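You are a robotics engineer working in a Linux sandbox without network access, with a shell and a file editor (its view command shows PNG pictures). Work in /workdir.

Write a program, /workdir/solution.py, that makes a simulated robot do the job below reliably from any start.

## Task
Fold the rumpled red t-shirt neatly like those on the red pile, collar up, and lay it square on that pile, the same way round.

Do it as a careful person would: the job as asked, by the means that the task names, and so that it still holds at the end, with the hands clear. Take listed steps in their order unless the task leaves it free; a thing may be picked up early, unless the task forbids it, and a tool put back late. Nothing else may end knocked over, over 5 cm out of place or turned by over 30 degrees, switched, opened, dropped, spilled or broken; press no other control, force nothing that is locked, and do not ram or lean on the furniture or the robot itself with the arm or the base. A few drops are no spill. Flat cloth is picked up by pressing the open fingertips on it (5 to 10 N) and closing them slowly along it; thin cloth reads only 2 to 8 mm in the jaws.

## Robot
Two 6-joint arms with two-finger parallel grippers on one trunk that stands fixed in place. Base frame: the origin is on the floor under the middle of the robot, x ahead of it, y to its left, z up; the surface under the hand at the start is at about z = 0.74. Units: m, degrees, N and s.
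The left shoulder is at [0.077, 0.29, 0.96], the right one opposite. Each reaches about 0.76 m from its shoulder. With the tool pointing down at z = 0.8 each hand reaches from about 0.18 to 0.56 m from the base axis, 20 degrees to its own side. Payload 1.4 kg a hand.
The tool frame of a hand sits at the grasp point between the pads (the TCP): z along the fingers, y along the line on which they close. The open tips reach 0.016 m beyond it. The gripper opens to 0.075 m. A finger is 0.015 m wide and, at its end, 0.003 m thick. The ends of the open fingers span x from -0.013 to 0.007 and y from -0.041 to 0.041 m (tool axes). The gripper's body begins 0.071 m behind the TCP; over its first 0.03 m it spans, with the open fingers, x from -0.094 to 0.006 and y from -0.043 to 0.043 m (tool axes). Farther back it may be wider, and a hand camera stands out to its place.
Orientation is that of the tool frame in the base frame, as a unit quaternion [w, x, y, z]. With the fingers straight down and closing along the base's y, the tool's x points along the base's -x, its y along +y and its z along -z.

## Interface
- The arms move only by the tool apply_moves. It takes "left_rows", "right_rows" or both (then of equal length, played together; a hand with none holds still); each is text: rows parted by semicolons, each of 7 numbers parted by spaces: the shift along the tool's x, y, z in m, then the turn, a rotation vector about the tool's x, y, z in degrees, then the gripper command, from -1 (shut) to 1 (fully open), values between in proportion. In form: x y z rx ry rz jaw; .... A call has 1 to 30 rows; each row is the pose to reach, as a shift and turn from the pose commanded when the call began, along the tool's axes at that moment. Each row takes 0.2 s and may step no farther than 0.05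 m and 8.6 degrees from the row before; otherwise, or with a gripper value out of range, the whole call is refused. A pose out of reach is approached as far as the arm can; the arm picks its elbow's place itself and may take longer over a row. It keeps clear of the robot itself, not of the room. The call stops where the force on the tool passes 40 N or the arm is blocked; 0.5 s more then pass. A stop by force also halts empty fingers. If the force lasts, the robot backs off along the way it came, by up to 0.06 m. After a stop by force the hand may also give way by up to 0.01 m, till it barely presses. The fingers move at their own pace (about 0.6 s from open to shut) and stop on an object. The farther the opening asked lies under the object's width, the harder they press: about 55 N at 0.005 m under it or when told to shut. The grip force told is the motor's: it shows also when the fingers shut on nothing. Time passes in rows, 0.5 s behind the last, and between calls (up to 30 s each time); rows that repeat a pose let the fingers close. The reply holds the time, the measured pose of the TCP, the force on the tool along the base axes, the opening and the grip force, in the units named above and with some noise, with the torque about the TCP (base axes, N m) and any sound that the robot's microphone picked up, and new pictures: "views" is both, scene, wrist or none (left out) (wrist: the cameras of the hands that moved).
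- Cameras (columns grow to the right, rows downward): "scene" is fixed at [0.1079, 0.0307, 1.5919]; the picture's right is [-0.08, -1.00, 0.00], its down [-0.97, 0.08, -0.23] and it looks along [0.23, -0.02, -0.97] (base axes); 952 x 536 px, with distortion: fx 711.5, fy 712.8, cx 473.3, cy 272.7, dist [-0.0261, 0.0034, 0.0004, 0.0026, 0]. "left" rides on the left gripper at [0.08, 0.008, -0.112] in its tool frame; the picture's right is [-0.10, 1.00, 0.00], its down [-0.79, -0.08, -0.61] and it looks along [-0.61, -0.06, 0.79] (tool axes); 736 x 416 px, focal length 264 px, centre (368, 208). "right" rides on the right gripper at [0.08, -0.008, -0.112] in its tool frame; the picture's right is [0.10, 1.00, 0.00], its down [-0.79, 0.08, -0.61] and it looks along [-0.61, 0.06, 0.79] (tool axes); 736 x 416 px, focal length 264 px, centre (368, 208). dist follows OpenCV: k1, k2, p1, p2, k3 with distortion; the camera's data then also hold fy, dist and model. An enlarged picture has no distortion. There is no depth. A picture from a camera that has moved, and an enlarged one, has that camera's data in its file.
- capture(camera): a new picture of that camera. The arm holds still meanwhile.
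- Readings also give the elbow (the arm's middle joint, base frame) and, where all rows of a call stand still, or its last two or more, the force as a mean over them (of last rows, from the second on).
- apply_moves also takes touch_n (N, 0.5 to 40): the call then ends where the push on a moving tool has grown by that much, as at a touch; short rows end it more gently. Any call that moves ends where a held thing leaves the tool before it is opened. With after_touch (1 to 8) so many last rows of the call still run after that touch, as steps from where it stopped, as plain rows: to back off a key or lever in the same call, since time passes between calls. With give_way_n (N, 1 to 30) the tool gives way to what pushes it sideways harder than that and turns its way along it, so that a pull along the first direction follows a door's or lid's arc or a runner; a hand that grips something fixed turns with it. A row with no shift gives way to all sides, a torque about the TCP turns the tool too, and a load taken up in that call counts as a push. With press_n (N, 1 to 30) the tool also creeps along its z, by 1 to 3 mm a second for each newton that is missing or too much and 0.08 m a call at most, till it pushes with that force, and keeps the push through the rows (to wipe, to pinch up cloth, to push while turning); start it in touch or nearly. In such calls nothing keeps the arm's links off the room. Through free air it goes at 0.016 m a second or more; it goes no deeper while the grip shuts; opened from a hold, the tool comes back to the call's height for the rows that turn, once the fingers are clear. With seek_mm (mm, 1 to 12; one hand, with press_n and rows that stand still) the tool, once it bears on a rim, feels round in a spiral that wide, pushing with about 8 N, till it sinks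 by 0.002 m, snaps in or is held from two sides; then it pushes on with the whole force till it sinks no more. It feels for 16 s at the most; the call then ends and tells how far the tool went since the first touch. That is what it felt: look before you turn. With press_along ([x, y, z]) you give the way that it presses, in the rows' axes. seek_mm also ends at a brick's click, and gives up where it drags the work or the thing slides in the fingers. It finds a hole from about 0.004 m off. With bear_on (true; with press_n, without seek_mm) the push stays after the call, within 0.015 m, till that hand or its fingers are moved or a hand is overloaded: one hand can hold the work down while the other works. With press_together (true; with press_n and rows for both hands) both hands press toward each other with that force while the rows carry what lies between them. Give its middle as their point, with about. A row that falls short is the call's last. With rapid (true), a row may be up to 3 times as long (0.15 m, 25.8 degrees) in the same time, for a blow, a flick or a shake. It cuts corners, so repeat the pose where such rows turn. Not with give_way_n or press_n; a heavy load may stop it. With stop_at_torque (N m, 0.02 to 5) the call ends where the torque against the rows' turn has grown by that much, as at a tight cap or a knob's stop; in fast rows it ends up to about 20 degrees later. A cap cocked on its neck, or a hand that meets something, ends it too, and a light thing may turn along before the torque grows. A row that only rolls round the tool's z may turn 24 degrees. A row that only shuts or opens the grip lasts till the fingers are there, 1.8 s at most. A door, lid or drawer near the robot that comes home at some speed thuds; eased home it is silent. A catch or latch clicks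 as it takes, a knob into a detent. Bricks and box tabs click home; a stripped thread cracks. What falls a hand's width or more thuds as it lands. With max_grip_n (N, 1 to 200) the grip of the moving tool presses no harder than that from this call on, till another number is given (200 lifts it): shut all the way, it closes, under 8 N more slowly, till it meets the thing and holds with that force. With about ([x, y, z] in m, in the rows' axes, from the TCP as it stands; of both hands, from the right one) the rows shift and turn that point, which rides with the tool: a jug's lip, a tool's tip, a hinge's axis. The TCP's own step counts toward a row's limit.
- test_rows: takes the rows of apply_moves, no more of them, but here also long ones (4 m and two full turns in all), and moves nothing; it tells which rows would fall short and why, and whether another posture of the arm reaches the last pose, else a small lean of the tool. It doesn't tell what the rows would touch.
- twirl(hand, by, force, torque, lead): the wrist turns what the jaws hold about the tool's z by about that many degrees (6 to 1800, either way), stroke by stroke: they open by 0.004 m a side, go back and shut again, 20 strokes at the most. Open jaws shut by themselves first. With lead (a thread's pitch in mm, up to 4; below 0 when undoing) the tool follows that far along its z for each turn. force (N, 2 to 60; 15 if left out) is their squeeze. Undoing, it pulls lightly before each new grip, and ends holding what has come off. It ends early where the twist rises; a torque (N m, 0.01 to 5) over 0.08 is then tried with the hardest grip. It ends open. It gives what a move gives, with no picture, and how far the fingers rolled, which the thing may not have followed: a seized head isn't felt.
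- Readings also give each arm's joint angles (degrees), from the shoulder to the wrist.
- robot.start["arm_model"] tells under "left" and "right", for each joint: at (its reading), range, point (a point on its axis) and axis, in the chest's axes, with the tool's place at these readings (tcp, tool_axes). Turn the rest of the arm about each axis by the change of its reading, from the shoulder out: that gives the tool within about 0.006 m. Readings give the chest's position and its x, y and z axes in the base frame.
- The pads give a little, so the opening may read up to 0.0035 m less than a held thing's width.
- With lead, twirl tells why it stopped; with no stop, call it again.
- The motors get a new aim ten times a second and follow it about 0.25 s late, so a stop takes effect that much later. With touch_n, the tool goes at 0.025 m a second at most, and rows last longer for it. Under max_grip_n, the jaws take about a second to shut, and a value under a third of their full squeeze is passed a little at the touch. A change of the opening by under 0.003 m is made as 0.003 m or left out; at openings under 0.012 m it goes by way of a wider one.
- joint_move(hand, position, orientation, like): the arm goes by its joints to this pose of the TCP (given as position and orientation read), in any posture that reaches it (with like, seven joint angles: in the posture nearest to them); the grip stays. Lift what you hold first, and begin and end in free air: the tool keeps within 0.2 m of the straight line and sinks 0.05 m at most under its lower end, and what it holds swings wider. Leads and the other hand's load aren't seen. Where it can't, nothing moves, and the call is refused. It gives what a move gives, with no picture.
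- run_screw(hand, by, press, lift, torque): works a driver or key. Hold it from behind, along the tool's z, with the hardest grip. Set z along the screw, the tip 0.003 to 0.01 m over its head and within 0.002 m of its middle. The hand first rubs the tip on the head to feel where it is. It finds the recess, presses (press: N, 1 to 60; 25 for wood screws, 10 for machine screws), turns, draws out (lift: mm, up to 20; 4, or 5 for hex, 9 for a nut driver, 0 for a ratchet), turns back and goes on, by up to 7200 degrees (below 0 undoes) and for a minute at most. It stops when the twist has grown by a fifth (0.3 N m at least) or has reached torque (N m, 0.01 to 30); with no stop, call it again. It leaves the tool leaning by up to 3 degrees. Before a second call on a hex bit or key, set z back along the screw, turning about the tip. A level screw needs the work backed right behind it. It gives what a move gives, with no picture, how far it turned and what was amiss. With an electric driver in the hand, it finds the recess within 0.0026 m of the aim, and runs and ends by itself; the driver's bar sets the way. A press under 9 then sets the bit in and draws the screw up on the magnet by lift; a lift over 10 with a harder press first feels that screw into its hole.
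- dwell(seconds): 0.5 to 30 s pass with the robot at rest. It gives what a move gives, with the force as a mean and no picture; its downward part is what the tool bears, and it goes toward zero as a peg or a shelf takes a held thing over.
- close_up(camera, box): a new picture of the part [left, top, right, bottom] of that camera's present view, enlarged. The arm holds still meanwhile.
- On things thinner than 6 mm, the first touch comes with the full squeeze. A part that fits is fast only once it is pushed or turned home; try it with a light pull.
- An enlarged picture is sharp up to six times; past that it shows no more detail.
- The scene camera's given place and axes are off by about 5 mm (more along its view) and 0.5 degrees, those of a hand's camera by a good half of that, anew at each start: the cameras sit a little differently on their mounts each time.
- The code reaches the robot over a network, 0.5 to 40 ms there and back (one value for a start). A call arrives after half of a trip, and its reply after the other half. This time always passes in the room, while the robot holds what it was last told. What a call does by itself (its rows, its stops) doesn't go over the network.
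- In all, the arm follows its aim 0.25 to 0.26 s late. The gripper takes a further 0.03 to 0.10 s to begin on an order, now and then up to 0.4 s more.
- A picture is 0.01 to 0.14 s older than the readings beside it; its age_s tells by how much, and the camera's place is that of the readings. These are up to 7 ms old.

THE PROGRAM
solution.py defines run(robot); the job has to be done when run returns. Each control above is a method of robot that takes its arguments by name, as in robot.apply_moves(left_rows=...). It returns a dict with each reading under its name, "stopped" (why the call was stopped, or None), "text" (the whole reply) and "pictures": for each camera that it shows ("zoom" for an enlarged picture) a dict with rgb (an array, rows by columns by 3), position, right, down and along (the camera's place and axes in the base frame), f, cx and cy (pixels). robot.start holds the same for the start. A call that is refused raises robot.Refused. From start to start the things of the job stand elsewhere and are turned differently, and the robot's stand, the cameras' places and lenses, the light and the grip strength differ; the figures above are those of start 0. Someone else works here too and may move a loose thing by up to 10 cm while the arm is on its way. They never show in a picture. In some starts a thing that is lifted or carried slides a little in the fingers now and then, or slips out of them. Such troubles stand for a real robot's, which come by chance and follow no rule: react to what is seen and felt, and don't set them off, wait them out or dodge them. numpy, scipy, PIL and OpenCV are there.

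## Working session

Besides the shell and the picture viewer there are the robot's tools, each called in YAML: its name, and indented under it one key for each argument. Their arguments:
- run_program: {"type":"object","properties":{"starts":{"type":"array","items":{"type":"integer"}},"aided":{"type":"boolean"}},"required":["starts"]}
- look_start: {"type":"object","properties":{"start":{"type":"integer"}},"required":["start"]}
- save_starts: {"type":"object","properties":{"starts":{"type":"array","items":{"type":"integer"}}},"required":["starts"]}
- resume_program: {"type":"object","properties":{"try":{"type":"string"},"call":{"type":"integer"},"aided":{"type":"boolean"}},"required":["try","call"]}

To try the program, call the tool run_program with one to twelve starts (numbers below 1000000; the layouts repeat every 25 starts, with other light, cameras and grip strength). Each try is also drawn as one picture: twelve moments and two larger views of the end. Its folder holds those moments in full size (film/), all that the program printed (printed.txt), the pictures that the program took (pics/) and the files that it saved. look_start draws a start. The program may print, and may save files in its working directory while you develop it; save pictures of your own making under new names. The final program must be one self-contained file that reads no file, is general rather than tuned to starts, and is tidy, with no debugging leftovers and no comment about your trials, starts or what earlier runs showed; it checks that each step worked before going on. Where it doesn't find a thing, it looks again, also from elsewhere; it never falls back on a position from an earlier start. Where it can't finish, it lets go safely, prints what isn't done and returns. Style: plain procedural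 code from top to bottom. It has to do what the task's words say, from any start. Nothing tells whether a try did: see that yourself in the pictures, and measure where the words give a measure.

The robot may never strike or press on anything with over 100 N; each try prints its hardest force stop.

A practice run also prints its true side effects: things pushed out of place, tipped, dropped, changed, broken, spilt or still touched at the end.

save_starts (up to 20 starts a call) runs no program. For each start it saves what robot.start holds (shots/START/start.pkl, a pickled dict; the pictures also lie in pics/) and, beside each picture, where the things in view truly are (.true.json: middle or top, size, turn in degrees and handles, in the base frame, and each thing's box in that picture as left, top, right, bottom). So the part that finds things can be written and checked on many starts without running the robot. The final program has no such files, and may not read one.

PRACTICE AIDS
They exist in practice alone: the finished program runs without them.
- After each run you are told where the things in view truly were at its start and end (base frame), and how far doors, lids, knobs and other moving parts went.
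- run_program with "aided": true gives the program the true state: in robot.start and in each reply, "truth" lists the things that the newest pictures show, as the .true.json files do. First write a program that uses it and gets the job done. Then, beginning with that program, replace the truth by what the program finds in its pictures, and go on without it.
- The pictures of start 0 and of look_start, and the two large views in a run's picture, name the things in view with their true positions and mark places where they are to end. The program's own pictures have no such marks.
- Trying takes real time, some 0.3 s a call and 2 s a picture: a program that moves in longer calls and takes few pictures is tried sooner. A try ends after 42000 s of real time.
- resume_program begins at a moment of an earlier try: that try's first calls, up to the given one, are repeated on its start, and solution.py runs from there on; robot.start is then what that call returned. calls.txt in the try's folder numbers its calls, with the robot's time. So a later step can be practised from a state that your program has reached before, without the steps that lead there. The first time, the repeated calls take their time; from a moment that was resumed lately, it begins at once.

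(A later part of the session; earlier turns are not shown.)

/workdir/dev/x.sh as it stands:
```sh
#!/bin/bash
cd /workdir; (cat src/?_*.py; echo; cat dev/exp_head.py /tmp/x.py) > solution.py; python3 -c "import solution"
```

```bash
cd /workdir; cat src/g_steps*
```

```text
# ---------------------------------------------------------------- opening the shirt

def follows(*steps):
    """Whether the last step taken was one of these."""
    return any(step in steps for step in state["steps"][-1:])


def cuff_of(shirt, sleeve):
    """Where to pinch a sleeve: a little within its outermost corner."""
    corner = sleeve[np.argmax(length(sleeve - shirt["points"].mean(0)))]
    return corner + 0.033 * unit(unit(sleeve.mean(0) - corner) + unit(shirt["points"].mean(0) - corner))


def rim_of(cloth, angle):
    """Where to pinch the outermost part, in a direction, of the cloth at these places."""
    corner = cloth[np.argmax(cloth @ way(angle))]
    return corner + 0.021 * unit(cloth[length(cloth - corner) < 0.05].mean(0) - corner)


def open_heap(shirt):
    """Draws aside the cloth that covers a peeping cuff, takes that cuff as well, and spreads the shirt by the two."""
    if area(shirt["mask"]) > 0.05 or not shirt["pale"] or len(shirt["pale"][0]) > 900 or len(state["steps"]) > 1:
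        return False
    park()
    peeping = shirt["pale"][0].mean(0)
    outward = heading(peeping - shirt["points"].mean(0))
    cover = rim_of(shirt["points"], outward + 42)
    ends = cover + 0.19 * way(outward + np.arange(100, 161, 10))
    end = ends[np.argmin(reach_cost("right", ends, 0.1) + lack(ends[:, 0] - 0.25) + np.arange(len(ends)) * 0.15)]
    dbg("OPEN HEAP", outward, cover, end, inside(state["table"], TABLE_SIZE, end))  # dbg
    if inside(state["table"], TABLE_SIZE, end) < -0.02:
        return False
    if grasp(shirt, {"right": cover}, grip_stance({"right": cover}, outward + 67, 0.03, ())[0]):
        yaw = state["right"][3]
        move(raised(present(["right"]), 0.058), stance({"right": pose_at(end, 0.103, yaw - 40)})[0])
        chart = chart_beside_pile(take_picture("scene"))
        found = patches((chart >= PALE) & (length(GRID - peeping) < 0.25), 0.008)
        shirt = describe(chart, found[0]) if found else None
        keep("look", chart=chart, mask=found[0] if found else None)  # dbg
        if holds("right") and shirt and shirt["pale"]:
            cuff = cuff_of(shirt, shirt["pale"][0])
            if grasp(shirt, {"left": cuff}, grip_stance({"left": cuff}, outward + 12, 0.03, ())[0]):
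                hang_and_lay(BY_CORNERS, plan(present(), BY_CORNERS, 1, [((0, 0.18), (0.3, -0.01), 55)])[0], 1)
    let_go()
    return True


def spread_by_cuffs(shirt):
    """Hangs the shirt by its cuffs, or by a shoulder whose sleeve is hidden, and lays it down with its front up."""
    frame, cloth = shirt["frame"], shirt["points"]
    if frame is None:
        return False
    sleeves = [[part for part in shirt["pale"] if 400 < len(part) < 4000
                and length(into(frame, part.mean(0)) - [0.07, 0.17 * side]) < 0.1] for side in (1, -1)]
    if shirt["neck"] is not None and follows(lay_on_pile, double_back):
        # What peeps out beside a folded shirt's chest belongs to its hem.
        sleeves, cloth = [[], []], cloth[inside(np.r_[shirt["neck"], frame[2]], np.array([0.04, 0.184]), cloth) > 0]
    elif not (all(sleeves) or any(sleeves) and shirt["neck"] is not None):
        return False
    cuffs = [cuff_of(shirt, parts[0]) if parts else rim_of(cloth, frame[2] + turn) for parts, turn in zip(sleeves, (55, -55))]
    points, cost = assign([cuffs])
    dbg("CUFFS", points, cost, list(map(len, sleeves)))  # dbg
    if cost > 45 or length(cuffs[0] - cuffs[1]) < 0.115:
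        return False
    side, lay = -1 if points["left"] is cuffs[0] else 1, BY_CUFFS if all(sleeves) else BY_RIM
    for hand, point in points.items():
        point -= max(length(point + state["offset"] - BASE[hand][:2]) - 0.645, 0) * way(bearing(hand, point))
    start = frame_between(points)
    end = plan(points, lay, side, [((0.27, 0.14), (0.27, -0.14), 0)])[0]
    return relay(shirt, points, start[2] - 0.4 * np.clip(start[2], -60, 60), 0.035 if any(sleeves) else 0.018, lay, side, end)


def smooth_by_hem(shirt):
    """Hangs the shirt by the corners of its hem, which lays it down flat."""
    if shirt["frame"] is None:
        return False
    frame, places = straightened(shirt, np.arange(-0.17, -0.02, 0.02))
    widths = np.ptp(sections_in_view(shirt, frame, np.arange(-0.18, -0.05, 0.02))[1], axis=1)
    if widths.min() < 0.255 or widths.max() > 0.35:
        return False
    corners = []
    for side in (1, -1):
        at = section(places, 1, side * 0.12)[0] + 0.021
        corners.append(out_of(frame, [at, side * (max(side * section(places, 0, at)) - 0.014)]))
    points, cost = assign([corners])
    dbg("HEM", points, cost)  # dbg
    if cost > 30 or length(corners[0] - corners[1]) < 0.21:
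        return False
    side = trailing_side(points, shirt)
    lines = [((0.37, k * 0.08), (0, k * 0.085))[::side] + (0,) for k in (1, -1)]
    return relay(shirt, points, frame[2], 0.045, BY_HEM, side, plan(points, BY_HEM, side, lines)[0],
                 left=HEM_LAYERS, right=HEM_LAYERS)


def shake_out(shirt):
    """Hangs a shirt of no known shape by two places of its rim, and turns it over if it lies open with its back up.

    What trails farthest after a lay is a corner. Hung by corner after corner, the shirt falls open.
    """
    rim = [rim_of(shirt["points"], angle) for angle in range(0, 360, 15)]
    last, corner = state["shaken"] if follows(shake_out) else (None, None)
    back_up = area(shirt["mask"]) > 0.095 and sum(map(len, shirt["pale"])) > 0.8 * len(shirt["points"])
    choices = []
    for i, j in zip(*np.triu_indices(len(rim), 1)):
        points, cost = assign([(rim[i], rim[j])])
        cost -= 80 * min(length(rim[i] - rim[j]), 0.27)
        cost -= 60 * abs(into(frame_between(points), shirt["points"].mean(0))[0]) * (3 if back_up else 1)
        old, new = sorted(HANDS, key=lambda hand: 0 if last is None else into(last, points[hand])[0])
        if last is not None:
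            cost += 30 * min(length(points[old] - corner), 0.15) * (not back_up) - 90 * into(last, points[new])[0]
        choices.append((cost, points, new))
    for _, points, new in sorted(choices, key=lambda choice: choice[0])[:40:8]:
        dbg("SHAKE", points, new, back_up, area(shirt["mask"]))  # dbg
        start, side = frame_between(points), trailing_side(points, shirt) * (-1 if back_up else 1)
        end = plan(points, BY_RIM, side, [((0, k * 0.17), (0.3, 0))[::k] + (k * 60,) for k in (1, -1)])[0]
        state["shaken"] = end + [0, 0, 90 - 90 * side], out_of(end, [0, SIDE[new] * 0.17])
        if relay(shirt, points, start[2], 0.03, BY_RIM, side, end):
            return True
    return False


def draw_near(shirt):
    """Drags the shirt with one hand to where both hands can reach it."""
    places = GRID[::10, ::10].reshape(-1, 2)
    cost = sum(reach_cost(hand, places - [0.08, 0]) + (length(places - BASE[hand][:2]) / 0.3) ** 2 for hand in HANDS)
    cost += lack(inside(state["table"], TABLE_SIZE, places) - 0.12) + lack(-inside(state["pile"], FOLDED_SIZE, places) - 0.14)
    end = places[cost.argmin()]
    choices = [(hand, rim_of(shirt["points"], angle)) for hand in HANDS for angle in range(0, 360, 30)]
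    for hand, point in sorted(choices, key=lambda c: reach_cost(*c, 0, bearing(*c)) + 30 * length(c[1] - end)):
        goals = grip_stance({hand: point}, bearing(hand, point), 0.04, ())[0]
        if goals is None:
            continue
        dbg("DRAW", hand, point, end)  # dbg
        if grasp(shirt, {hand: point}, goals):
            yaw = state[hand][3] + bearing(hand, end) - bearing(hand, point)
            move(*stances({hand: pose_at(at, height, yaw)} for at, height in ((point, 0.07), ((point + end) / 2, 0.15), (end, 0.04))))
        let_go()
        return True
    return False


# ---------------------------------------------------------------- folding it

def fold_line(places, neck, side):
    """Where to pinch shoulder and hem on one side of the shirt, if that side lies open all along."""
    rims = np.array([max(side * section(places, 0, at)) - side * neck[1] for at in (0.13, -0.03, -0.09, -0.15, -0.195)])
    shoulder, hem = neck[1] + side * (SIDE_FOLD + np.array([0, rims[-1] - HALF_BODY + 0.002]))
    line = np.array([(section(places, 1, shoulder)[1] - 0.019, shoulder), (section(places, 1, hem)[0] + 0.022, hem)])
    dbg("line?", side, rims, line.ravel())  # dbg
    straight = np.ptp(rims[1:]) < 0.022 and abs(rims[1:].mean() - HALF_BODY) < 0.025
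    return line if straight and rims[0] > 0.12 and line[0, 0] - line[1, 0] > 0.34 else None


def fold_sides(shirt):
    """Hangs a shirt that lies at its full length from one fold line and lays it to and fro, which turns both sides under."""
    if shirt["neck"] is None:
        return False
    frame, places = straightened(shirt, np.arange(-0.19, -0.02, 0.02))
    neck = into(frame, shirt["neck"])
    dbg("flat?", neck, np.array([np.ptp(section(places, 0, at)) for at in (-0.2, -0.14, -0.08, -0.03)]))  # dbg
    if neck[0] < 0.14 or abs(neck[1]) > 0.05 or any(abs(into(frame, part.mean(0))[1]) < 0.06 for part in shirt["pale"] if len(part) > 600):
        return False
    lines = [line for line in (fold_line(places, neck, side) for side in (1, -1)) if line is not None]
    if len(lines) < 2 and not follows(smooth_by_hem):
        return False
    choices = []
    for line in lines:
        for upper, lower in (HANDS, HANDS[::-1]):
            points = dict(zip((upper, lower), out_of(frame, line)))
            cost = pair_cost(points["left"], points["right"], 0, frame[2])
            if cost > 35:
                continue
            side = trailing_side(points, shirt)
            grips = [((0.03, 0), (0.13, 0))[::side * SIDE[upper]] + (0,)]
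            end, trouble = plan(points, TO_AND_FRO, side, grips, upper)
            choices.append((cost + trouble, points, side, end, {lower: TWO_LAYERS}))
            dbg("SIDES", frame, points, cost, trouble)  # dbg
    choices.sort(key=lambda choice: choice[0])
    return any(relay(shirt, points, frame[2], 0.038, TO_AND_FRO, side, end, **needs) for _, points, side, end, needs in choices)


def as_strip(shirt):
    """The frame in the middle of the last fold, and the width there, if the shirt lies as a strip with its neck in the middle."""
    if shirt["neck"] is None:
        return None
    frame, places = straightened(shirt, np.arange(-0.2, 0.13, 0.02))
    widths = np.ptp(sections_in_view(shirt, frame, np.arange(-0.21, 0.1, 0.03))[1], axis=1)
    ends, neck = section(places, 1, 0), into(frame, shirt["neck"])
    dbg("strip?", frame, shirt["frame"], "widths", widths, "ends", ends, "neck", neck, [len(p) for p in shirt["pale"]])  # dbg
    if np.abs(widths - STRIP_WIDTH).max() > 0.035 or abs(neck[1]) > 0.022 or ends[0] > -0.225:
        return None
    across = section(places, 0, LAST_FOLD)
    return np.r_[out_of(frame, [LAST_FOLD, across.mean()]), frame[2]], np.ptp(across)


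# ---------------------------------------------------------------- laying it on the pile

def slide_pile(goal):
    """Pushes the pile sideways to the goal, with both fingertips against its lowest shirt."""
    pile = np.r_[state["pile"][:2], goal[2]]
    shift = into(pile, goal[:2])[1]
    if abs(shift) < 0.025:
        return True
    side = np.sign(shift)
    edge = -side * (FOLDED_SIZE[1] / 2 + 0.006) - 0.007
    push = pile[2] + 90 * side
    poses = [{"right": np.r_[out_of(pile, [0.008, edge + at]) + state["offset"], TABLE + height, wrap(push + 180), (28 if side < 0 else 8) * way(push), 0.075]}
             for at, height in ((-0.035 * side, 0.09), (-0.03 * side, 0.015), (shift, 0.015), (shift - 0.04 * side, 0.03))]
    dbg("SLIDE", pile, shift)  # dbg
    travel(poses[0])
    del state["pile"]
    move(poses[1], dict(poses[2], step=0.015), poses[2])
    went = into(pile, measured("right")[:2] - state["offset"])[1] - edge
    state["pile"] = np.r_[out_of(pile, [0, side * max(side * went, 0)]), pile[2]]
    park(poses[3:])
    follow_pile(take_picture("scene"))
    dbg("slid", state["pile"], into(goal, state["pile"][:2]))  # dbg
    return abs(into(goal, state["pile"][:2])[1]) < 0.04


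def within_reach(frame, height, span):
    """The frame, drawn back by up to 0.04 m till both hands reach."""
    for back in np.arange(0, 0.041, 0.004):
        wishes = side_by_side(ahead_of(frame, -back), height, span, dict.fromkeys(HANDS, (0, 0, 0)))
        if all(length(wishes[hand][:3] - BASE[hand]) < 0.776 for hand in HANDS):
            break
    return ahead_of(frame, -back)


def over_pile(target, span):
    """The (frame, height, span)s of the lay onto the pile, whose frame as the hands reckon is the target."""
    pile = target - np.r_[state["offset"], 0]
    return [(within_reach(ahead_of(pile, ahead), height, span), height, span) for ahead, height in ONTO_PILE]


def front_marks(chart, frame):
    """How far ahead the neck lies in a frame about the chest, and how far aside the neck and the tip of the sails."""
    necks = patches((chart == PALE) & (length(GRID - out_of(frame, [0.08, 0])) < 0.075), 0.0003)
    if not necks or (chart[grown(necks[0], 2)] == UNSEEN).any():
        return None
    neck = into(frame, GRID[necks[0]]).mean(0)
    white = into(frame, GRID[(chart == OTHER) & (length(GRID - out_of(frame, neck - [0.078, 0])) < 0.045)])
    tip = white[white[:, 0] > white[:, 0].max() - 0.015].mean(0) if len(white) > 10 else neck
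    return np.array([neck[0], (neck[1] + tip[1]) / 2])


def across_strip(fold, width):
    """The places and poses for pinching the strip on its last fold, so that the jaws catch the turned-under sides too.

    These sides hang straight when they are held near their middles, so the hands go as far in as there is room for
    them. They keep farther apart if the strip has to be turned far, since their fingers then twist the cloth.
    """
    choices = []
    for inset in np.arange(0.03, 0.054 - 0.00013 * abs(wrap(fold[2] - state["pile"][2])), 0.005):
        span = width - 2 * inset
        points = {hand: out_of(fold, [0, SIDE[hand] * span / 2]) for hand in HANDS}
        goals, cost = grip_stance(points, fold[2] + 90, 0.075, over_pile(berth(), span)[::4], 6, (30, 10))
        choices.append((cost + 1000 * (goals is None) - 2000 * inset, points, goals))
    dbg("insets", [round(c[0]) for c in choices])  # dbg
    return min(choices, key=lambda choice: choice[0])[1:]


def carrying(path, tilts):
    """The legs of a move through (frame, height, span)s on which the hands keep their tilts toward the cloth."""
    return stances((side_by_side(*stage, tilts) for stage in path), 6)


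def carry_to_pile(shirt, points, goals, target):
    """Lifts the strip across its middle, so that it hangs doubled, and lays it on the pile, collar first."""
    dbg("ONTO PILE", frame_between(points), target)  # dbg
    wanted = [0.071, into(frame_between(points), (shirt["neck"] + shirt["frame"][:2]) / 2)[1] - 0.003]
    if not grasp(shirt, points, goals, left=THREE_LAYERS, right=THREE_LAYERS):
        return False
    start, _, tilts = hold()
    span = length(between(*map(measured, HANDS))[:2]) + 0.001 + 0.00012 * abs(target[2] - start[2])
    tilts = {hand: tilt + [0, 20, 0] for hand, tilt in tilts.items()}
    lift = [(start, 0.03, span), (start, 0.25, span), ((start + ahead_of(target, ONTO_PILE[0][0])) / 2, 0.28, span)]
    legs = carrying(lift + over_pile(target, span), tilts)
    if not (move(*legs[1:4]) and all(map(holds, HANDS))):
        if any(map(holds, HANDS)):
            move(*legs[2::-1])
        return False
    legs = legs[3:]
    for tries_left in (2, 1, 0):
        move(*legs)
        marks = front_marks(chart_of(take_picture("scene"), PILE_HEIGHT + 0.022), state["pile"])
        keep("laid", scene=state["last"], pile=state["pile"])  # dbg
        dbg("marks", marks, "wanted", wanted)  # dbg
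        if marks is None or np.abs(marks - wanted).max() < 0.012 or not tries_left or not all(map(holds, HANDS)):
            break
        move(*legs[::-1])
        target = np.r_[out_of(target, np.clip(0.8 * (wanted - marks), -0.03, 0.03)), target[2]]
        legs = carrying(over_pile(target, span), tilts)
    return True


def outline_on_pile(picture, frame, height):
    """What a picture shows around the pile, and the mask of the cloth there."""
    chart = chart_of(picture, height)
    found = patches((chart >= PALE) & (inside(frame, FOLDED_SIZE, GRID) > -0.06), 0.01)
    return chart, found[0] if found else inside(frame, FOLDED_SIZE, GRID) > -0.1


def judge(before, after):
    """Compares pictures of the pile without and with the shirt, taken from the same place.

    Gives the worst miss of size, place, shape or smoothness as a share of what is allowed, and where the fold lies on the pile.
    """
    boat = find_print(*outline_on_pile(before, state["pile"], PILE_HEIGHT))[0]
    frame = state["pile"] if boat is None else ahead_of(boat, HULL_TO_MIDDLE)
    bare = into(frame, GRID[outline_on_pile(before, frame, PILE_HEIGHT - 0.008)[1]])
    bare = bare[np.abs(bare[:, 1]) < min(bare[:, 1].max() + 0.01, 0.001 - bare[:, 1].min())]
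    middle, scale = (bare.min(0) + bare.max(0)) / 2, np.clip(FOLDED_SIZE / np.ptp(bare, axis=0), 0.9, 1.1)
    chart, mask = outline_on_pile(after, frame, PILE_HEIGHT + 0.016)
    grid = (into(frame, GRID) - middle) * scale
    places, hull = grid[mask], grid[mask & (chart == BLUE)]
    low, high = np.transpose([np.percentile(places[:, 0], [0.5, 99.5]), np.percentile(places[:, 1], [0.1, 99.9])])
    fold = np.array([low[0], section(places, 0, low[0] + 0.04).mean()])
    light = from_above(after, cv2.blur(after["rgb"][..., 1], (3, 3)), PILE_HEIGHT + 0.016)
    neckline = grid[(light > 1.4 * value_at(light, GRID - 0.007 * way(frame[2])) + 5) & (length(grid - [0.09, 0]) < 0.055)]
    chest = shrunk(mask & (chart >= PALE), 4) & (np.abs(grid) < [0.04, 0.06]).all(-1)
    if len(neckline) < 20 or len(hull) < 60 or not chest.any():
        return np.inf, fold
    neck = np.median(neckline[neckline[:, 0] < np.percentile(neckline[:, 0], 2) + 0.012], 0)
    sides = np.median([section(places, 0, at) for at in np.arange(-0.08, 0.08, 0.01)], 0)
    sticks_out = max(sides[0] - low[1], high[1] - sides[1])
    misses = np.abs(np.r_[high - low - FOLDED_SIZE, low + FOLDED_SIZE / 2, high - FOLDED_SIZE / 2,
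                          neck - (low + high) / 2 - [0.073, 0], 0.9 * (np.median(hull, 0) + [0.075, 0])])
    shade = cv2.blur(np.log(from_above(after, cv2.blur(after["rgb"][..., 0], (5, 5)), PILE_HEIGHT + 0.016) + 10.0), (3, 3))
    crease = np.percentile(length(np.dstack(np.gradient(shade)))[chest], 97)
    dbg("JUDGE crease", round(crease * 1000), "size", (high - low) * 1000, "low", low * 1000, "high", high * 1000, "out", round(sticks_out * 1000), "neck", neck * 1000, "hull", np.median(hull, 0) * 1000, "miss", round(misses.max() * 1000), scale * 100)  # dbg
    return max(misses.max() / MOST_MISS, sticks_out / MOST_STICKING_OUT, crease / MOST_CREASE), fold


def lay_on_pile(shirt):
    """Brings the pile within reach and a shirt that lies as a strip onto it, and notes how neatly it lies there."""
    strip = as_strip(shirt)
    if V("strip") and state["steps"].count(fold_sides) < 2: return False  # dbg
    points, goals = across_strip(*strip) if strip and abs(wrap(strip[0][2] - state["pile"][2])) < 75 else (None, None)
    if goals is None:
        return False
    state["extra"] = {"strip zoom": zoom(shirt["points"]), "fold": strip[0]}  # dbg
    slide_pile(berth())
    post = {"right": overlook("right", state["pile"], FOLDED_SIZE + 0.06)}
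    travel(post)
    before = take_picture("right")
    target = np.r_[(feel_for_pile() + state["pile"][:2] + state["offset"] / 2) / 2, state["pile"][2] - 1]
    state["covered"] = carry_to_pile(shirt, points, goals, target)
    let_go()
    if state["covered"]:
        state["extra"]["zoom"] = zoom(out_of(state["pile"], [(a, b) for a in (-0.14, 0.14) for b in (-0.13, 0.13)]))  # dbg
        travel(post)
        state["miss"], fold = judge(before, take_picture("right"))
        keep("final", before=before, after=state["last"], **state.pop("extra"))  # dbg
        state["fold"] = np.r_[out_of(target, np.clip(fold, [-0.12, -0.03], [-0.1, 0.03])), target[2]]
    return True


# ---------------------------------------------------------------- starting over

def lay_by_fold(fold, floor):
    """Takes the shirt across its last fold and lays it doubled on the table, where both hands reach its shoulders."""
    points = {hand: out_of(fold, [0, SIDE[hand] * 0.055]) for hand in HANDS}
    end = plan(points, BY_FOLD, 1, [((0.2, 0.06), (0.2, -0.06), 90)])[0]
    goals = grip_stance(points, fold[2] + 90, 0.05, [(end, 0.02, 0.11)], inward=(30, 10), floor=floor)[0]
    if goals is None:
        return False
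    taken = travel(stance(raised(goals, 0.06))[0]) and gather(goals, out_of(fold, [0.2, 0]), dict.fromkeys(HANDS, TWO_LAYERS))
    if taken:
        hang_and_lay(BY_FOLD, end, 1)
    let_go()
    return taken


def double_back(shirt):
    """Brings the shoulders of a strip that has gone wrong within reach."""
    if shirt["frame"] is None or not follows(fold_sides, lay_on_pile) or abs(shirt["frame"][2]) > 100:
        return False
    dbg("DOUBLE BACK", shirt["frame"])  # dbg
    return lay_by_fold(ahead_of(shirt["frame"], LAST_FOLD), 0)


def take_off_pile():
    """Lays the folded shirt on the table again."""
    dbg("TAKE OFF", state["fold"])  # dbg
    state["covered"] = not lay_by_fold(ahead_of(state["fold"] - np.r_[state["offset"], 0], 0.028), PILE_HEIGHT)
    return not state["covered"]


# ---------------------------------------------------------------- the whole job

def fold_and_stack():
    """Takes the most advanced step that the shirt is ready for, till it lies neatly on the pile. Gives what is left undone, or None."""
    for rounds_left in range(MOST_ROUNDS, 0, -1):
        shirt = look() or look()
        if time.time() - T0 > 6300: return "time"  # dbg
        if shirt is None:
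            return "the shirt was not found on the table"
        steps = [step for step in (lay_on_pile, fold_sides, smooth_by_hem, spread_by_cuffs, double_back, open_heap)
                 if state["steps"][-3:].count(step) < 2]
        taken = next((step for step in steps + [shake_out, draw_near] if step(shirt)), None)
        if state["misfits"] != 1 or taken is None:
            state["steps"].append(taken)
        if state["steps"][-2:] == [None, None]:
            return "the shirt lies out of the hands' reach"
        if not state["covered"]:
            continue
        if V("redo") and state["steps"].count(lay_on_pile) == 1: state["miss"] = 9  # dbg
        if V("once"): return "once"  # dbg
        if state["miss"] <= min(0.8 + 0.05 * state["steps"].count(lay_on_pile), 1):
            return None
        if time.time() - T0 > 5000: return "time"  # dbg
        if rounds_left < 10 or not (take_off_pile() or take_off_pile()):
            return "the shirt is on the pile, but does not lie neatly" if state["miss"] > 1 else None
    return "the shirt is not folded and lies on the table"


def run(robot):
    state.clear()
    state.update({"robot": robot, "reply": robot.start, "offset": np.zeros(2), "bias": {hand: np.zeros(3) for hand in HANDS},
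                  "doubt": 0.015, "misfits": 0, "mounts": {}, "first red": {}, "covered": False, "steps": []})
    for hand in HANDS:
        state[hand] = measured(hand)
        picture, axes = robot.start["pictures"][hand], tool_axes(state[hand])[0]
        state["mounts"][hand] = (picture["position"] - state[hand][:3]) @ axes, camera_axes(picture) @ axes, picture["f"]
    if not survey():
        print("Not done: the pile of folded shirts was not found.")
        return
    home = state["pile"]
    slides = length(berth() - home) > 0
    undone = fold_and_stack()
    if slides and not (slide_pile(home) or slide_pile(home)):
        print("Not done: the pile is not back in its place.")
    park()
    print(f"Not done: {undone}." if undone else "Done: the shirt lies folded on the pile.")
def zoom(points):  # dbg
    c, r, _ = project(state["scene"], np.c_[points, np.full(len(points), 0.77)])  # dbg
    box = [int(max(c.min() - 10, 0)), int(max(r.min() - 10, 0)), int(min(c.max() + 10, 951)), int(min(r.max() + 10, 535))]  # dbg
    if box[2] - box[0] > 60 and box[3] - box[1] > 60: return dict(state["robot"].close_up(camera="scene", box=box)["pictures"]["zoom"])  # dbg
```

```bash
cd /workdir; cat dev/sv.py; cat dev/sf.py; ls runs | tail -15; python3 dev/sf.py 'runs/063_*' 2>&1 | head -60
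```

```text
"""sv.py cols runs...: scene picture (top view) at each look. only=regex on previous step via env"""
import sys,glob,pickle,os,re; sys.path.insert(0,'/workdir'); sys.path.insert(0,'/workdir/dev')
import numpy as np, cv2, solution as S, u
T=[]
for d in sys.argv[2:]:
  for f in sorted(glob.glob('/workdir/runs/'+d+'/k*_look.pkl')):
    k=pickle.load(open(f,'rb')); S.state.clear(); S.state.update(k['state'])
    im=np.uint8([[0,0,0],[200,200,200],[160,0,0],[150,170,255],[40,40,190]])[k['chart']]
    im[np.abs(S.inside(S.state['table'],S.TABLE_SIZE,S.GRID))<0.0015]=(0,120,0)
    c=int((S.state['table'][1]+0.8)/0.002); im=im[10:310,max(c-160,0):max(c-160,0)+320][::-1,::-1]
    im=cv2.resize(im,None,fx=.62,fy=.62,interpolation=cv2.INTER_AREA)
    cv2.putText(im,f.split('start')[1][:8],(2,12),0,0.45,(255,0,0),1); T.append(im)
u.tile(T,int(sys.argv[1]),'/workdir/pics/a.png')
"sf.py globs: per side fold: the hem hand's pinch and end pose, and the strip's widths"
import re,glob,sys,numpy as np
np.set_printoptions(precision=0,suppress=True,linewidth=200)
rx=re.compile(r"\|([lr]) \[([^\]]*)\] \[([^\]]*)\] e=\[([^\]]*)\] F=\[([^\]]*)\] w=([\d.]+)")
f=lambda s:np.array([float(x) for x in s.replace(',',' ').split()])
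wrap=lambda a,p=180:(a+p/2)%p-p/2
for p in sum([sorted(glob.glob(f'/workdir/runs/{g}/log.txt')) for g in sys.argv[1:]],[]):
    on=False
    for l in open(p):
        m=re.search(r"\] (SIDES|HEM|CUFFS|OPEN|SHAKE|DRAW|ONTO|TAKE|DOUBLE|strip\?)",l)
        if m and m.group(1)=='SIDES': on=True; fr=f(re.search(r'SIDES \[([^\]]*)\]',l).group(1)); P={'l':[],'r':[]}; continue
        if m and on:
            on=False
            w=f(re.search(r'widths \[([^\]]*)\]',l).group(1))*1000 if m.group(1)=='strip?' else None
            if w is None or w[-4]>230 or not P['l']: continue
            out=[]
            for h in 'lr':
                R=P[h]; pin=[(a,b) for a,b in zip(R,R[1:]) if a[4]>0.016 and b[4]<0.012]
                if not pin: break
                q,b=pin[-1]; d=np.array([np.cos(np.radians(fr[2])),np.sin(np.radians(fr[2]))]); end=[r for r in R if r[4]<0.012][-1]
                out.append(((q[0][:2]-fr[:2])@d,h,f"{h} n{len(pin)} skew {wrap(q[1][0]-fr[2]):3.0f}{'F' if abs(q[1][0]-fr[2])>90 else ' '} lean {q[1][1:]@d:3.0f} z {(q[0][2]-.74)*1e3:2.0f} ez {q[2][2]:2.0f} w {b[4]*1e3:.1f} end z {(end[0][2]-.74)*1e3:2.0f} {end[1]}",end[0]))
            if len(out)==2:
                out.sort(key=lambda o:o[0]); a=out[1][3]-out[0][3]; hd=np.degrees(np.arctan2(a[1],a[0]))
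                print(p.split('start')[1][:4],out[0][2],f'hd {hd:.0f} span {np.linalg.norm(a)*1e3:.0f}',w[[0,1,2,3,5,-2]].astype(int))
        if on:
            for h,pos,ang,e,F,w in rx.findall(l): P[h].append((f(pos),f(ang),f(e),f(F),float(w)))
060_start5019
061_start5019
062_start5019
063_start6003
063_start6008
063_start6012
063_start6013
063_start6016
063_start6023
063_start6114
063_start6119
063_start6122
063_start6209
063_start6214
063_start6222
```

```bash
cd /workdir; cat /tmp/x0.py; cat dev/xx.sh; cat dev/xs.py; cat dev/st.py; cat dev/f
```

```text
def where(name, frame):
    for cam in ("scene", "left", "right"):
        t = [t for t in state["robot"].capture(camera=cam).get("truth", []) if t["name"] == "red t-shirt"]
        if t: break
    else: return
    t = t[0]
    P = np.array(t["own_corners"] + [t[k] for k in t if k not in ("own_corners", "box", "size") and isinstance(t[k], list) and len(t[k]) == 3])
    dbg("WHERE", name, *[(np.r_[into(frame, p[:2]), p[2] - TABLE] * 1000).round().astype(int) for p in P])
def snap(name):
    c, r, _ = project(state["scene"], measured("right")[None, :3])
    box = [int(max(c[0] - 110, 0)), int(max(r[0] - 110, 0)), int(min(c[0] + 110, 951)), int(min(r[0] + 60, 535))]
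    row = [state["robot"].capture(camera=h)["pictures"][h]["rgb"] for h in HANDS] + [state["robot"].close_up(camera="scene", box=box)["pictures"]["zoom"]["rgb"]]
    row = np.hstack([cv2.resize(i[..., ::-1], (w, 330), interpolation=cv2.INTER_AREA) for i, w in zip(row, (584, 584, 432))])
    cv2.putText(row, name, (4, 20), 0, 0.7, (0, 255, 0), 2); SNAPS.append(row); cv2.imwrite("snaps.png", np.vstack(SNAPS))
def relay(shirt, points, yaw, opening, lay, side, end, **needs):
    dbg("ONTO X", X)
    later = [(ahead_of(end, side * toward), height, lay["span"]) for toward, height, _ in (lay["path"][0], lay["path"][-1])]
    goals = grip_stance(points, yaw, opening, later)[0]
    if "skew" in X:
        y = yaw + X["skew"]
        goals["right"][3:7] = y + 180 * X.get("flip", 0), *(-X["along"] * way(y) + X["across"] * way(y + 90)), X.get("open", opening)
    points = {hand: points[hand] + X.get("fudge", 0.0005) * (goals[hand][4:6] @ way(yaw + 90)) * way(yaw + 90) for hand in HANDS}
    where("flat", shirt["frame"])
    if not grasp(shirt, points, goals, **(needs if X.get("again", 1) else {})):
        return True
    snap("pinched")
    start, span, tilts = hold()
    if not X.get("keep"):
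        tilts = {hand: tilt * [1, 0, 0] for hand, tilt in tilts.items()}
    tilts["right"][0] += X.get("unskew", 0)
    state["bias"]["right"][2] += X.get("dz", 0)
    dbg("bias", state["bias"], tilts)
    toward, height, rise = lay["path"][0]
    top = ahead_of(end, side * toward)
    span += 0.01
    halfway = start + np.r_[(top - start)[:2], wrap(top[2] - start[2])] / 2
    move(*stances([side_by_side(halfway, 0.58 * height, span, tilts), side_by_side(top, height, span, tilts, rise)]))
    span = tauten(lay["span"] + 0.01)
    snap("hung"); where("hung", end + [0, 0, 90])
    legs = stances(side_by_side(ahead_of(end, side * toward), height, span, tilts, rise) for toward, height, rise in lay["path"])
    legs[:0] = legs[:1] * 3
    move(*legs)
    snap("laid")
    let_go()
    shirt = look()
    strip = as_strip(shirt)
    fr = strip[0] if strip else shirt["frame"]
    where("strip", fr)
    keep("strip", zoom=zoom(shirt["points"]), fold=fr)
    if X.get("carry"): lay_on_pile(shirt); where("pile", state["pile"])
    return True
def run(robot):
    shirt = resume(robot, X.get("src", "058_start5019/k11_look.pkl"))
    state["steps"] = [smooth_by_hem]
    fold_sides(shirt)
#!/bin/bash
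(cat /tmp/x0.py; echo "X = dict($1)") > /tmp/x.py; /workdir/dev/x.sh; date
import sys,glob,pickle; sys.path.insert(0,'/workdir'); sys.path.insert(0,'/workdir/dev')
import numpy as np, cv2, solution as S, os, re, lv
d=sorted(glob.glob('/workdir/runs/*'))[-1]
for l in open(d+'/log.txt'):
    if re.search('ONTO X|WHERE|strip\?|JUDGE|marks|bias|!! (?!arms)',l) or '-v' in sys.argv and ' e=' in l: print(re.sub(r' +',' ',l.replace('array','').strip())[:230])
k=pickle.load(open(glob.glob(d+'/k*strip.pkl')[-1],'rb')); S.state.update(k['state'])
H,W,res=990,520,.0005
g=np.stack(np.meshgrid((H/2-np.arange(H))*res,(W/2-np.arange(W))*res,indexing='ij'),-1)
c,r,_=S.project(k['zoom'],np.dstack([S.out_of(k['fold'],g),np.full((H,W),S.TABLE+.006)]))
z=cv2.remap(k['zoom']['rgb'],c.astype(np.float32),r.astype(np.float32),cv2.INTER_CUBIC)[...,::-1]
im=cv2.imread(d+'/snaps.png')[:H]
fin=glob.glob(d+'/k*final.pkl')
if fin:
    k=pickle.load(open(fin[-1],'rb')); S.state.update(k['state']); fr=S.find_pile(k['before'])
    z=np.hstack([z,np.vstack([cv2.resize(lv.box(lv.top(p,f,0.058),''),(495,495)) for p,f in ((k['zoom'],S.state['pile']),(k['after'],S.state['pile'] if fr is None else fr))])])
cv2.imwrite('/workdir/pics/a.png',cv2.resize(np.hstack([im[:,584:],z]),None,fx=.7,fy=.7,interpolation=cv2.INTER_AREA))
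"""st.py glob: per lay: strip zoom, held lays, end"""
import sys,glob,pickle; sys.path.insert(0,'/workdir'); sys.path.insert(0,'/workdir/dev')
import numpy as np, cv2, solution as S, u
def top(p,fr,z,H=440,W=300,res=.001):
    g=np.stack(np.meshgrid((H/2-np.arange(H))*res,(W/2-np.arange(W))*res,indexing='ij'),-1)
    c,r,_=S.project(p,np.dstack([S.out_of(fr,g),np.full((H,W),S.TABLE+z)]))
    return cv2.remap(p['rgb'],c.astype(np.float32),r.astype(np.float32),cv2.INTER_CUBIC)[...,::-1].copy()
T=[]; n=int(sys.argv[2])
for d in sorted(sum([glob.glob(f'/workdir/runs/{g}') for g in sys.argv[1].split(',')],[])):
    name=d.split('start')[1]; row=[]
    for f in sorted(glob.glob(d+'/k*_laid.pkl')+glob.glob(d+'/k*_final.pkl')):
        k=pickle.load(open(f,'rb')); S.state.clear(); S.state.update(k['state']); pile=S.state['pile']
        if 'scene' in k: row.append(top(k['scene'],pile,0.058))
        else:
            s=top(k['strip zoom'],k['fold'],0.006) if k.get('strip zoom') else row[0]*0
            cv2.putText(s,name,(2,14),0,0.5,(255,0,0),1)
            T+=[s,row[0],row[-1],top(k['zoom'],pile,0.058) if k.get('zoom') else row[0]*0]; row=[]
u.tile(T,n,'/workdir/pics/a.png')
#!/bin/bash
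sed -E 's/array//g; s/ +/ /g; s/([^0-9])0\./\1./g; s/\[ /[/g; s/ \]/]/g; s/([0-9])\.([] ,])/\1\2/g; s/, / /g' | cut -c1-${1:-250}
```

```bash
cd /workdir; python3 dev/sf.py '063_*' '058_*' | head -60; python3 dev/sv.py 6 063_start6209 063_start6119 063_start6114 063_start6122 063_start6222
```

```text
6003 r n1 skew   0  lean  -5 z  4 ez  4 w 3.8 end z 16 [15.  0.  0.] hd 15 span 389 [156 157 160 162 160 158]
6012 r n1 skew -16  lean -10 z  6 ez  3 w 3.6 end z 18 [22.  1.  0.] hd 22 span 383 [158 160 159 158 157 158]
6013 l n1 skew  15  lean -15 z  4 ez  5 w 3.8 end z 14 [0. 0. 0.] hd 0 span 396 [156 153 154 153 155 161]
6013 l n1 skew   1  lean -15 z  3 ez  4 w 3.8 end z 14 [ 0.  1. -0.] hd 1 span 386 [152 160 164 166 168 162]
6016 r n1 skew -15  lean -20 z  6 ez  4 w 3.4 end z 15 [7. 1. 0.] hd 8 span 381 [169 165 161 159 157 157]
6023 r n2 skew  -0  lean  -5 z  3 ez  4 w 4.4 end z 16 [15.  0.  1.] hd 13 span 394 [177 179 178 175 173 163]
6114 r n1 skew -30  lean -17 z 20 ez 11 w 3.2 end z 28 [15.  1. 10.] hd 13 span 379 [169 164 159 161 160 158]
6119 r n1 skew -44F lean -29 z 20 ez  6 w 3.1 end z 25 [166.  -9.  11.] hd 14 span 366 [144 167 162 161 156 154]
6122 r n2 skew -29  lean -21 z 10 ez  6 w 3.2 end z 19 [15.  0.  1.] hd 16 span 382 [167 171 164 166 162 159]
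6209 l n2 skew  24  lean   0 z 221 ez  1 w 0.0 end z 309 [-59.  40.  40.] hd -146 span 489 [157 164 159 162 162 177]
6209 l n2 skew  26  lean   0 z 219 ez -1 w 0.0 end z 308 [-58.  40.  40.] hd -145 span 486 [154 168 174 175 178 175]
6214 r n3 skew -46F lean -31 z 27 ez 13 w 1.5 end z 17 [166.  -9.   1.] hd 14 span 370 [119 147 183 180 145 138]
6214 r n2 skew  30F lean -36 z 16 ez  4 w 2.8 end z 86 [-65.  44.  50.] hd 32 span 333 [  0 126 148 148 153 166]
6214 r n2 skew -28  lean -29 z 25 ez 14 w 4.0 end z 23 [15.  1. 11.] hd 13 span 369 [155 166 167 170 177 175]
6222 r n3 skew -29  lean -26 z 13 ez  6 w 3.5 end z 22 [15.  0.  1.] hd 15 span 391 [180 188 183 173 169 168]
6222 r n2 skew -29  lean -26 z 11 ez  7 w 3.4 end z 20 [15.  0.  1.] hd 15 span 389 [184 183 181 177 171 168]
5014 r n2 skew -45F lean -29 z 24 ez 10 w 3.0 end z 30 [150. -39.  21.] hd 15 span 369 [165 197 182 165 160 157]
5014 l n2 skew  17  lean   0 z 219 ez -1 w 0.0 end z 308 [-57.  40.  40.] hd -146 span 471 [203 203 191 174 170 171]
5014 l n2 skew  24  lean   0 z 219 ez -1 w 0.0 end z 307 [-57.  40.  40.] hd -146 span 479 [180 172 163 164 161 158]
5019 r n3 skew -45F lean -29 z 19 ez  5 w 2.5 end z 32 [151. -30.  20.] hd 14 span 376 [191 184 172 166 166 163]
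5019 r n1 skew -44  lean -22 z 15 ez  5 w 3.5 end z 31 [-29. -30.  20.] hd 14 span 387 [187 188 180 183 179 163]
5019 r n1 skew -45F lean -25 z 17 ez  6 w 3.0 end z 32 [152. -30.  21.] hd 13 span 373 [180 177 171 168 166 160]
5022 r n3 skew -30  lean -31 z 15 ez  4 w 3.3 end z 34 [-10. -30.  20.] hd 15 span 382 [180 197 210 203 189 177]
5022 r n2 skew -30  lean -32 z 11 ez  5 w 3.3 end z 25 [-15. -30.  11.] hd 15 span 387 [190 200 204 199 180 171]
5022 r n1 skew -46  lean -14 z  5 ez  5 w 3.3 end z 20 [-32.  -9.  11.] hd 16 span 377 [197 199 195 189 181 172]
5047 r n2 skew -30  lean -32 z 11 ez  5 w 3.2 end z 32 [-14. -30.  11.] hd 15 span 380 [182 189 201 198 188 167]
5047 r n2 skew -31  lean -28 z 10 ez  5 w 3.5 end z 27 [-12. -30.  11.] hd 15 span 388 [188 190 187 181 176 159]
5201 r n1 skew -15  lean  -9 z  3 ez  4 w 3.2 end z 19 [  6. -10.   1.] hd 21 span 369 [162 160 160 160 160 159]
5201 l n1 skew   0  lean  -5 z  3 ez  3 w 3.2 end z 15 [-6. -9. -0.] hd -6 span 384 [151 154 157 157 155 141]
5209 r n1 skew -30  lean -18 z  6 ez  5 w 3.5 end z 20 [-15. -20.  10.] hd 15 span 386 [185 179 174 173 169 154]
5209 r n1 skew -44  lean -21 z  8 ez  6 w 4.2 end z 24 [-29. -19.  21.] hd 15 span 378 [198 205 195 186 182 169]
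5209 r n1 skew -30  lean -26 z  7 ez  5 w 3.2 end z 23 [-13. -29.  11.] hd 15 span 380 [176 175 169 165 162 163]
```

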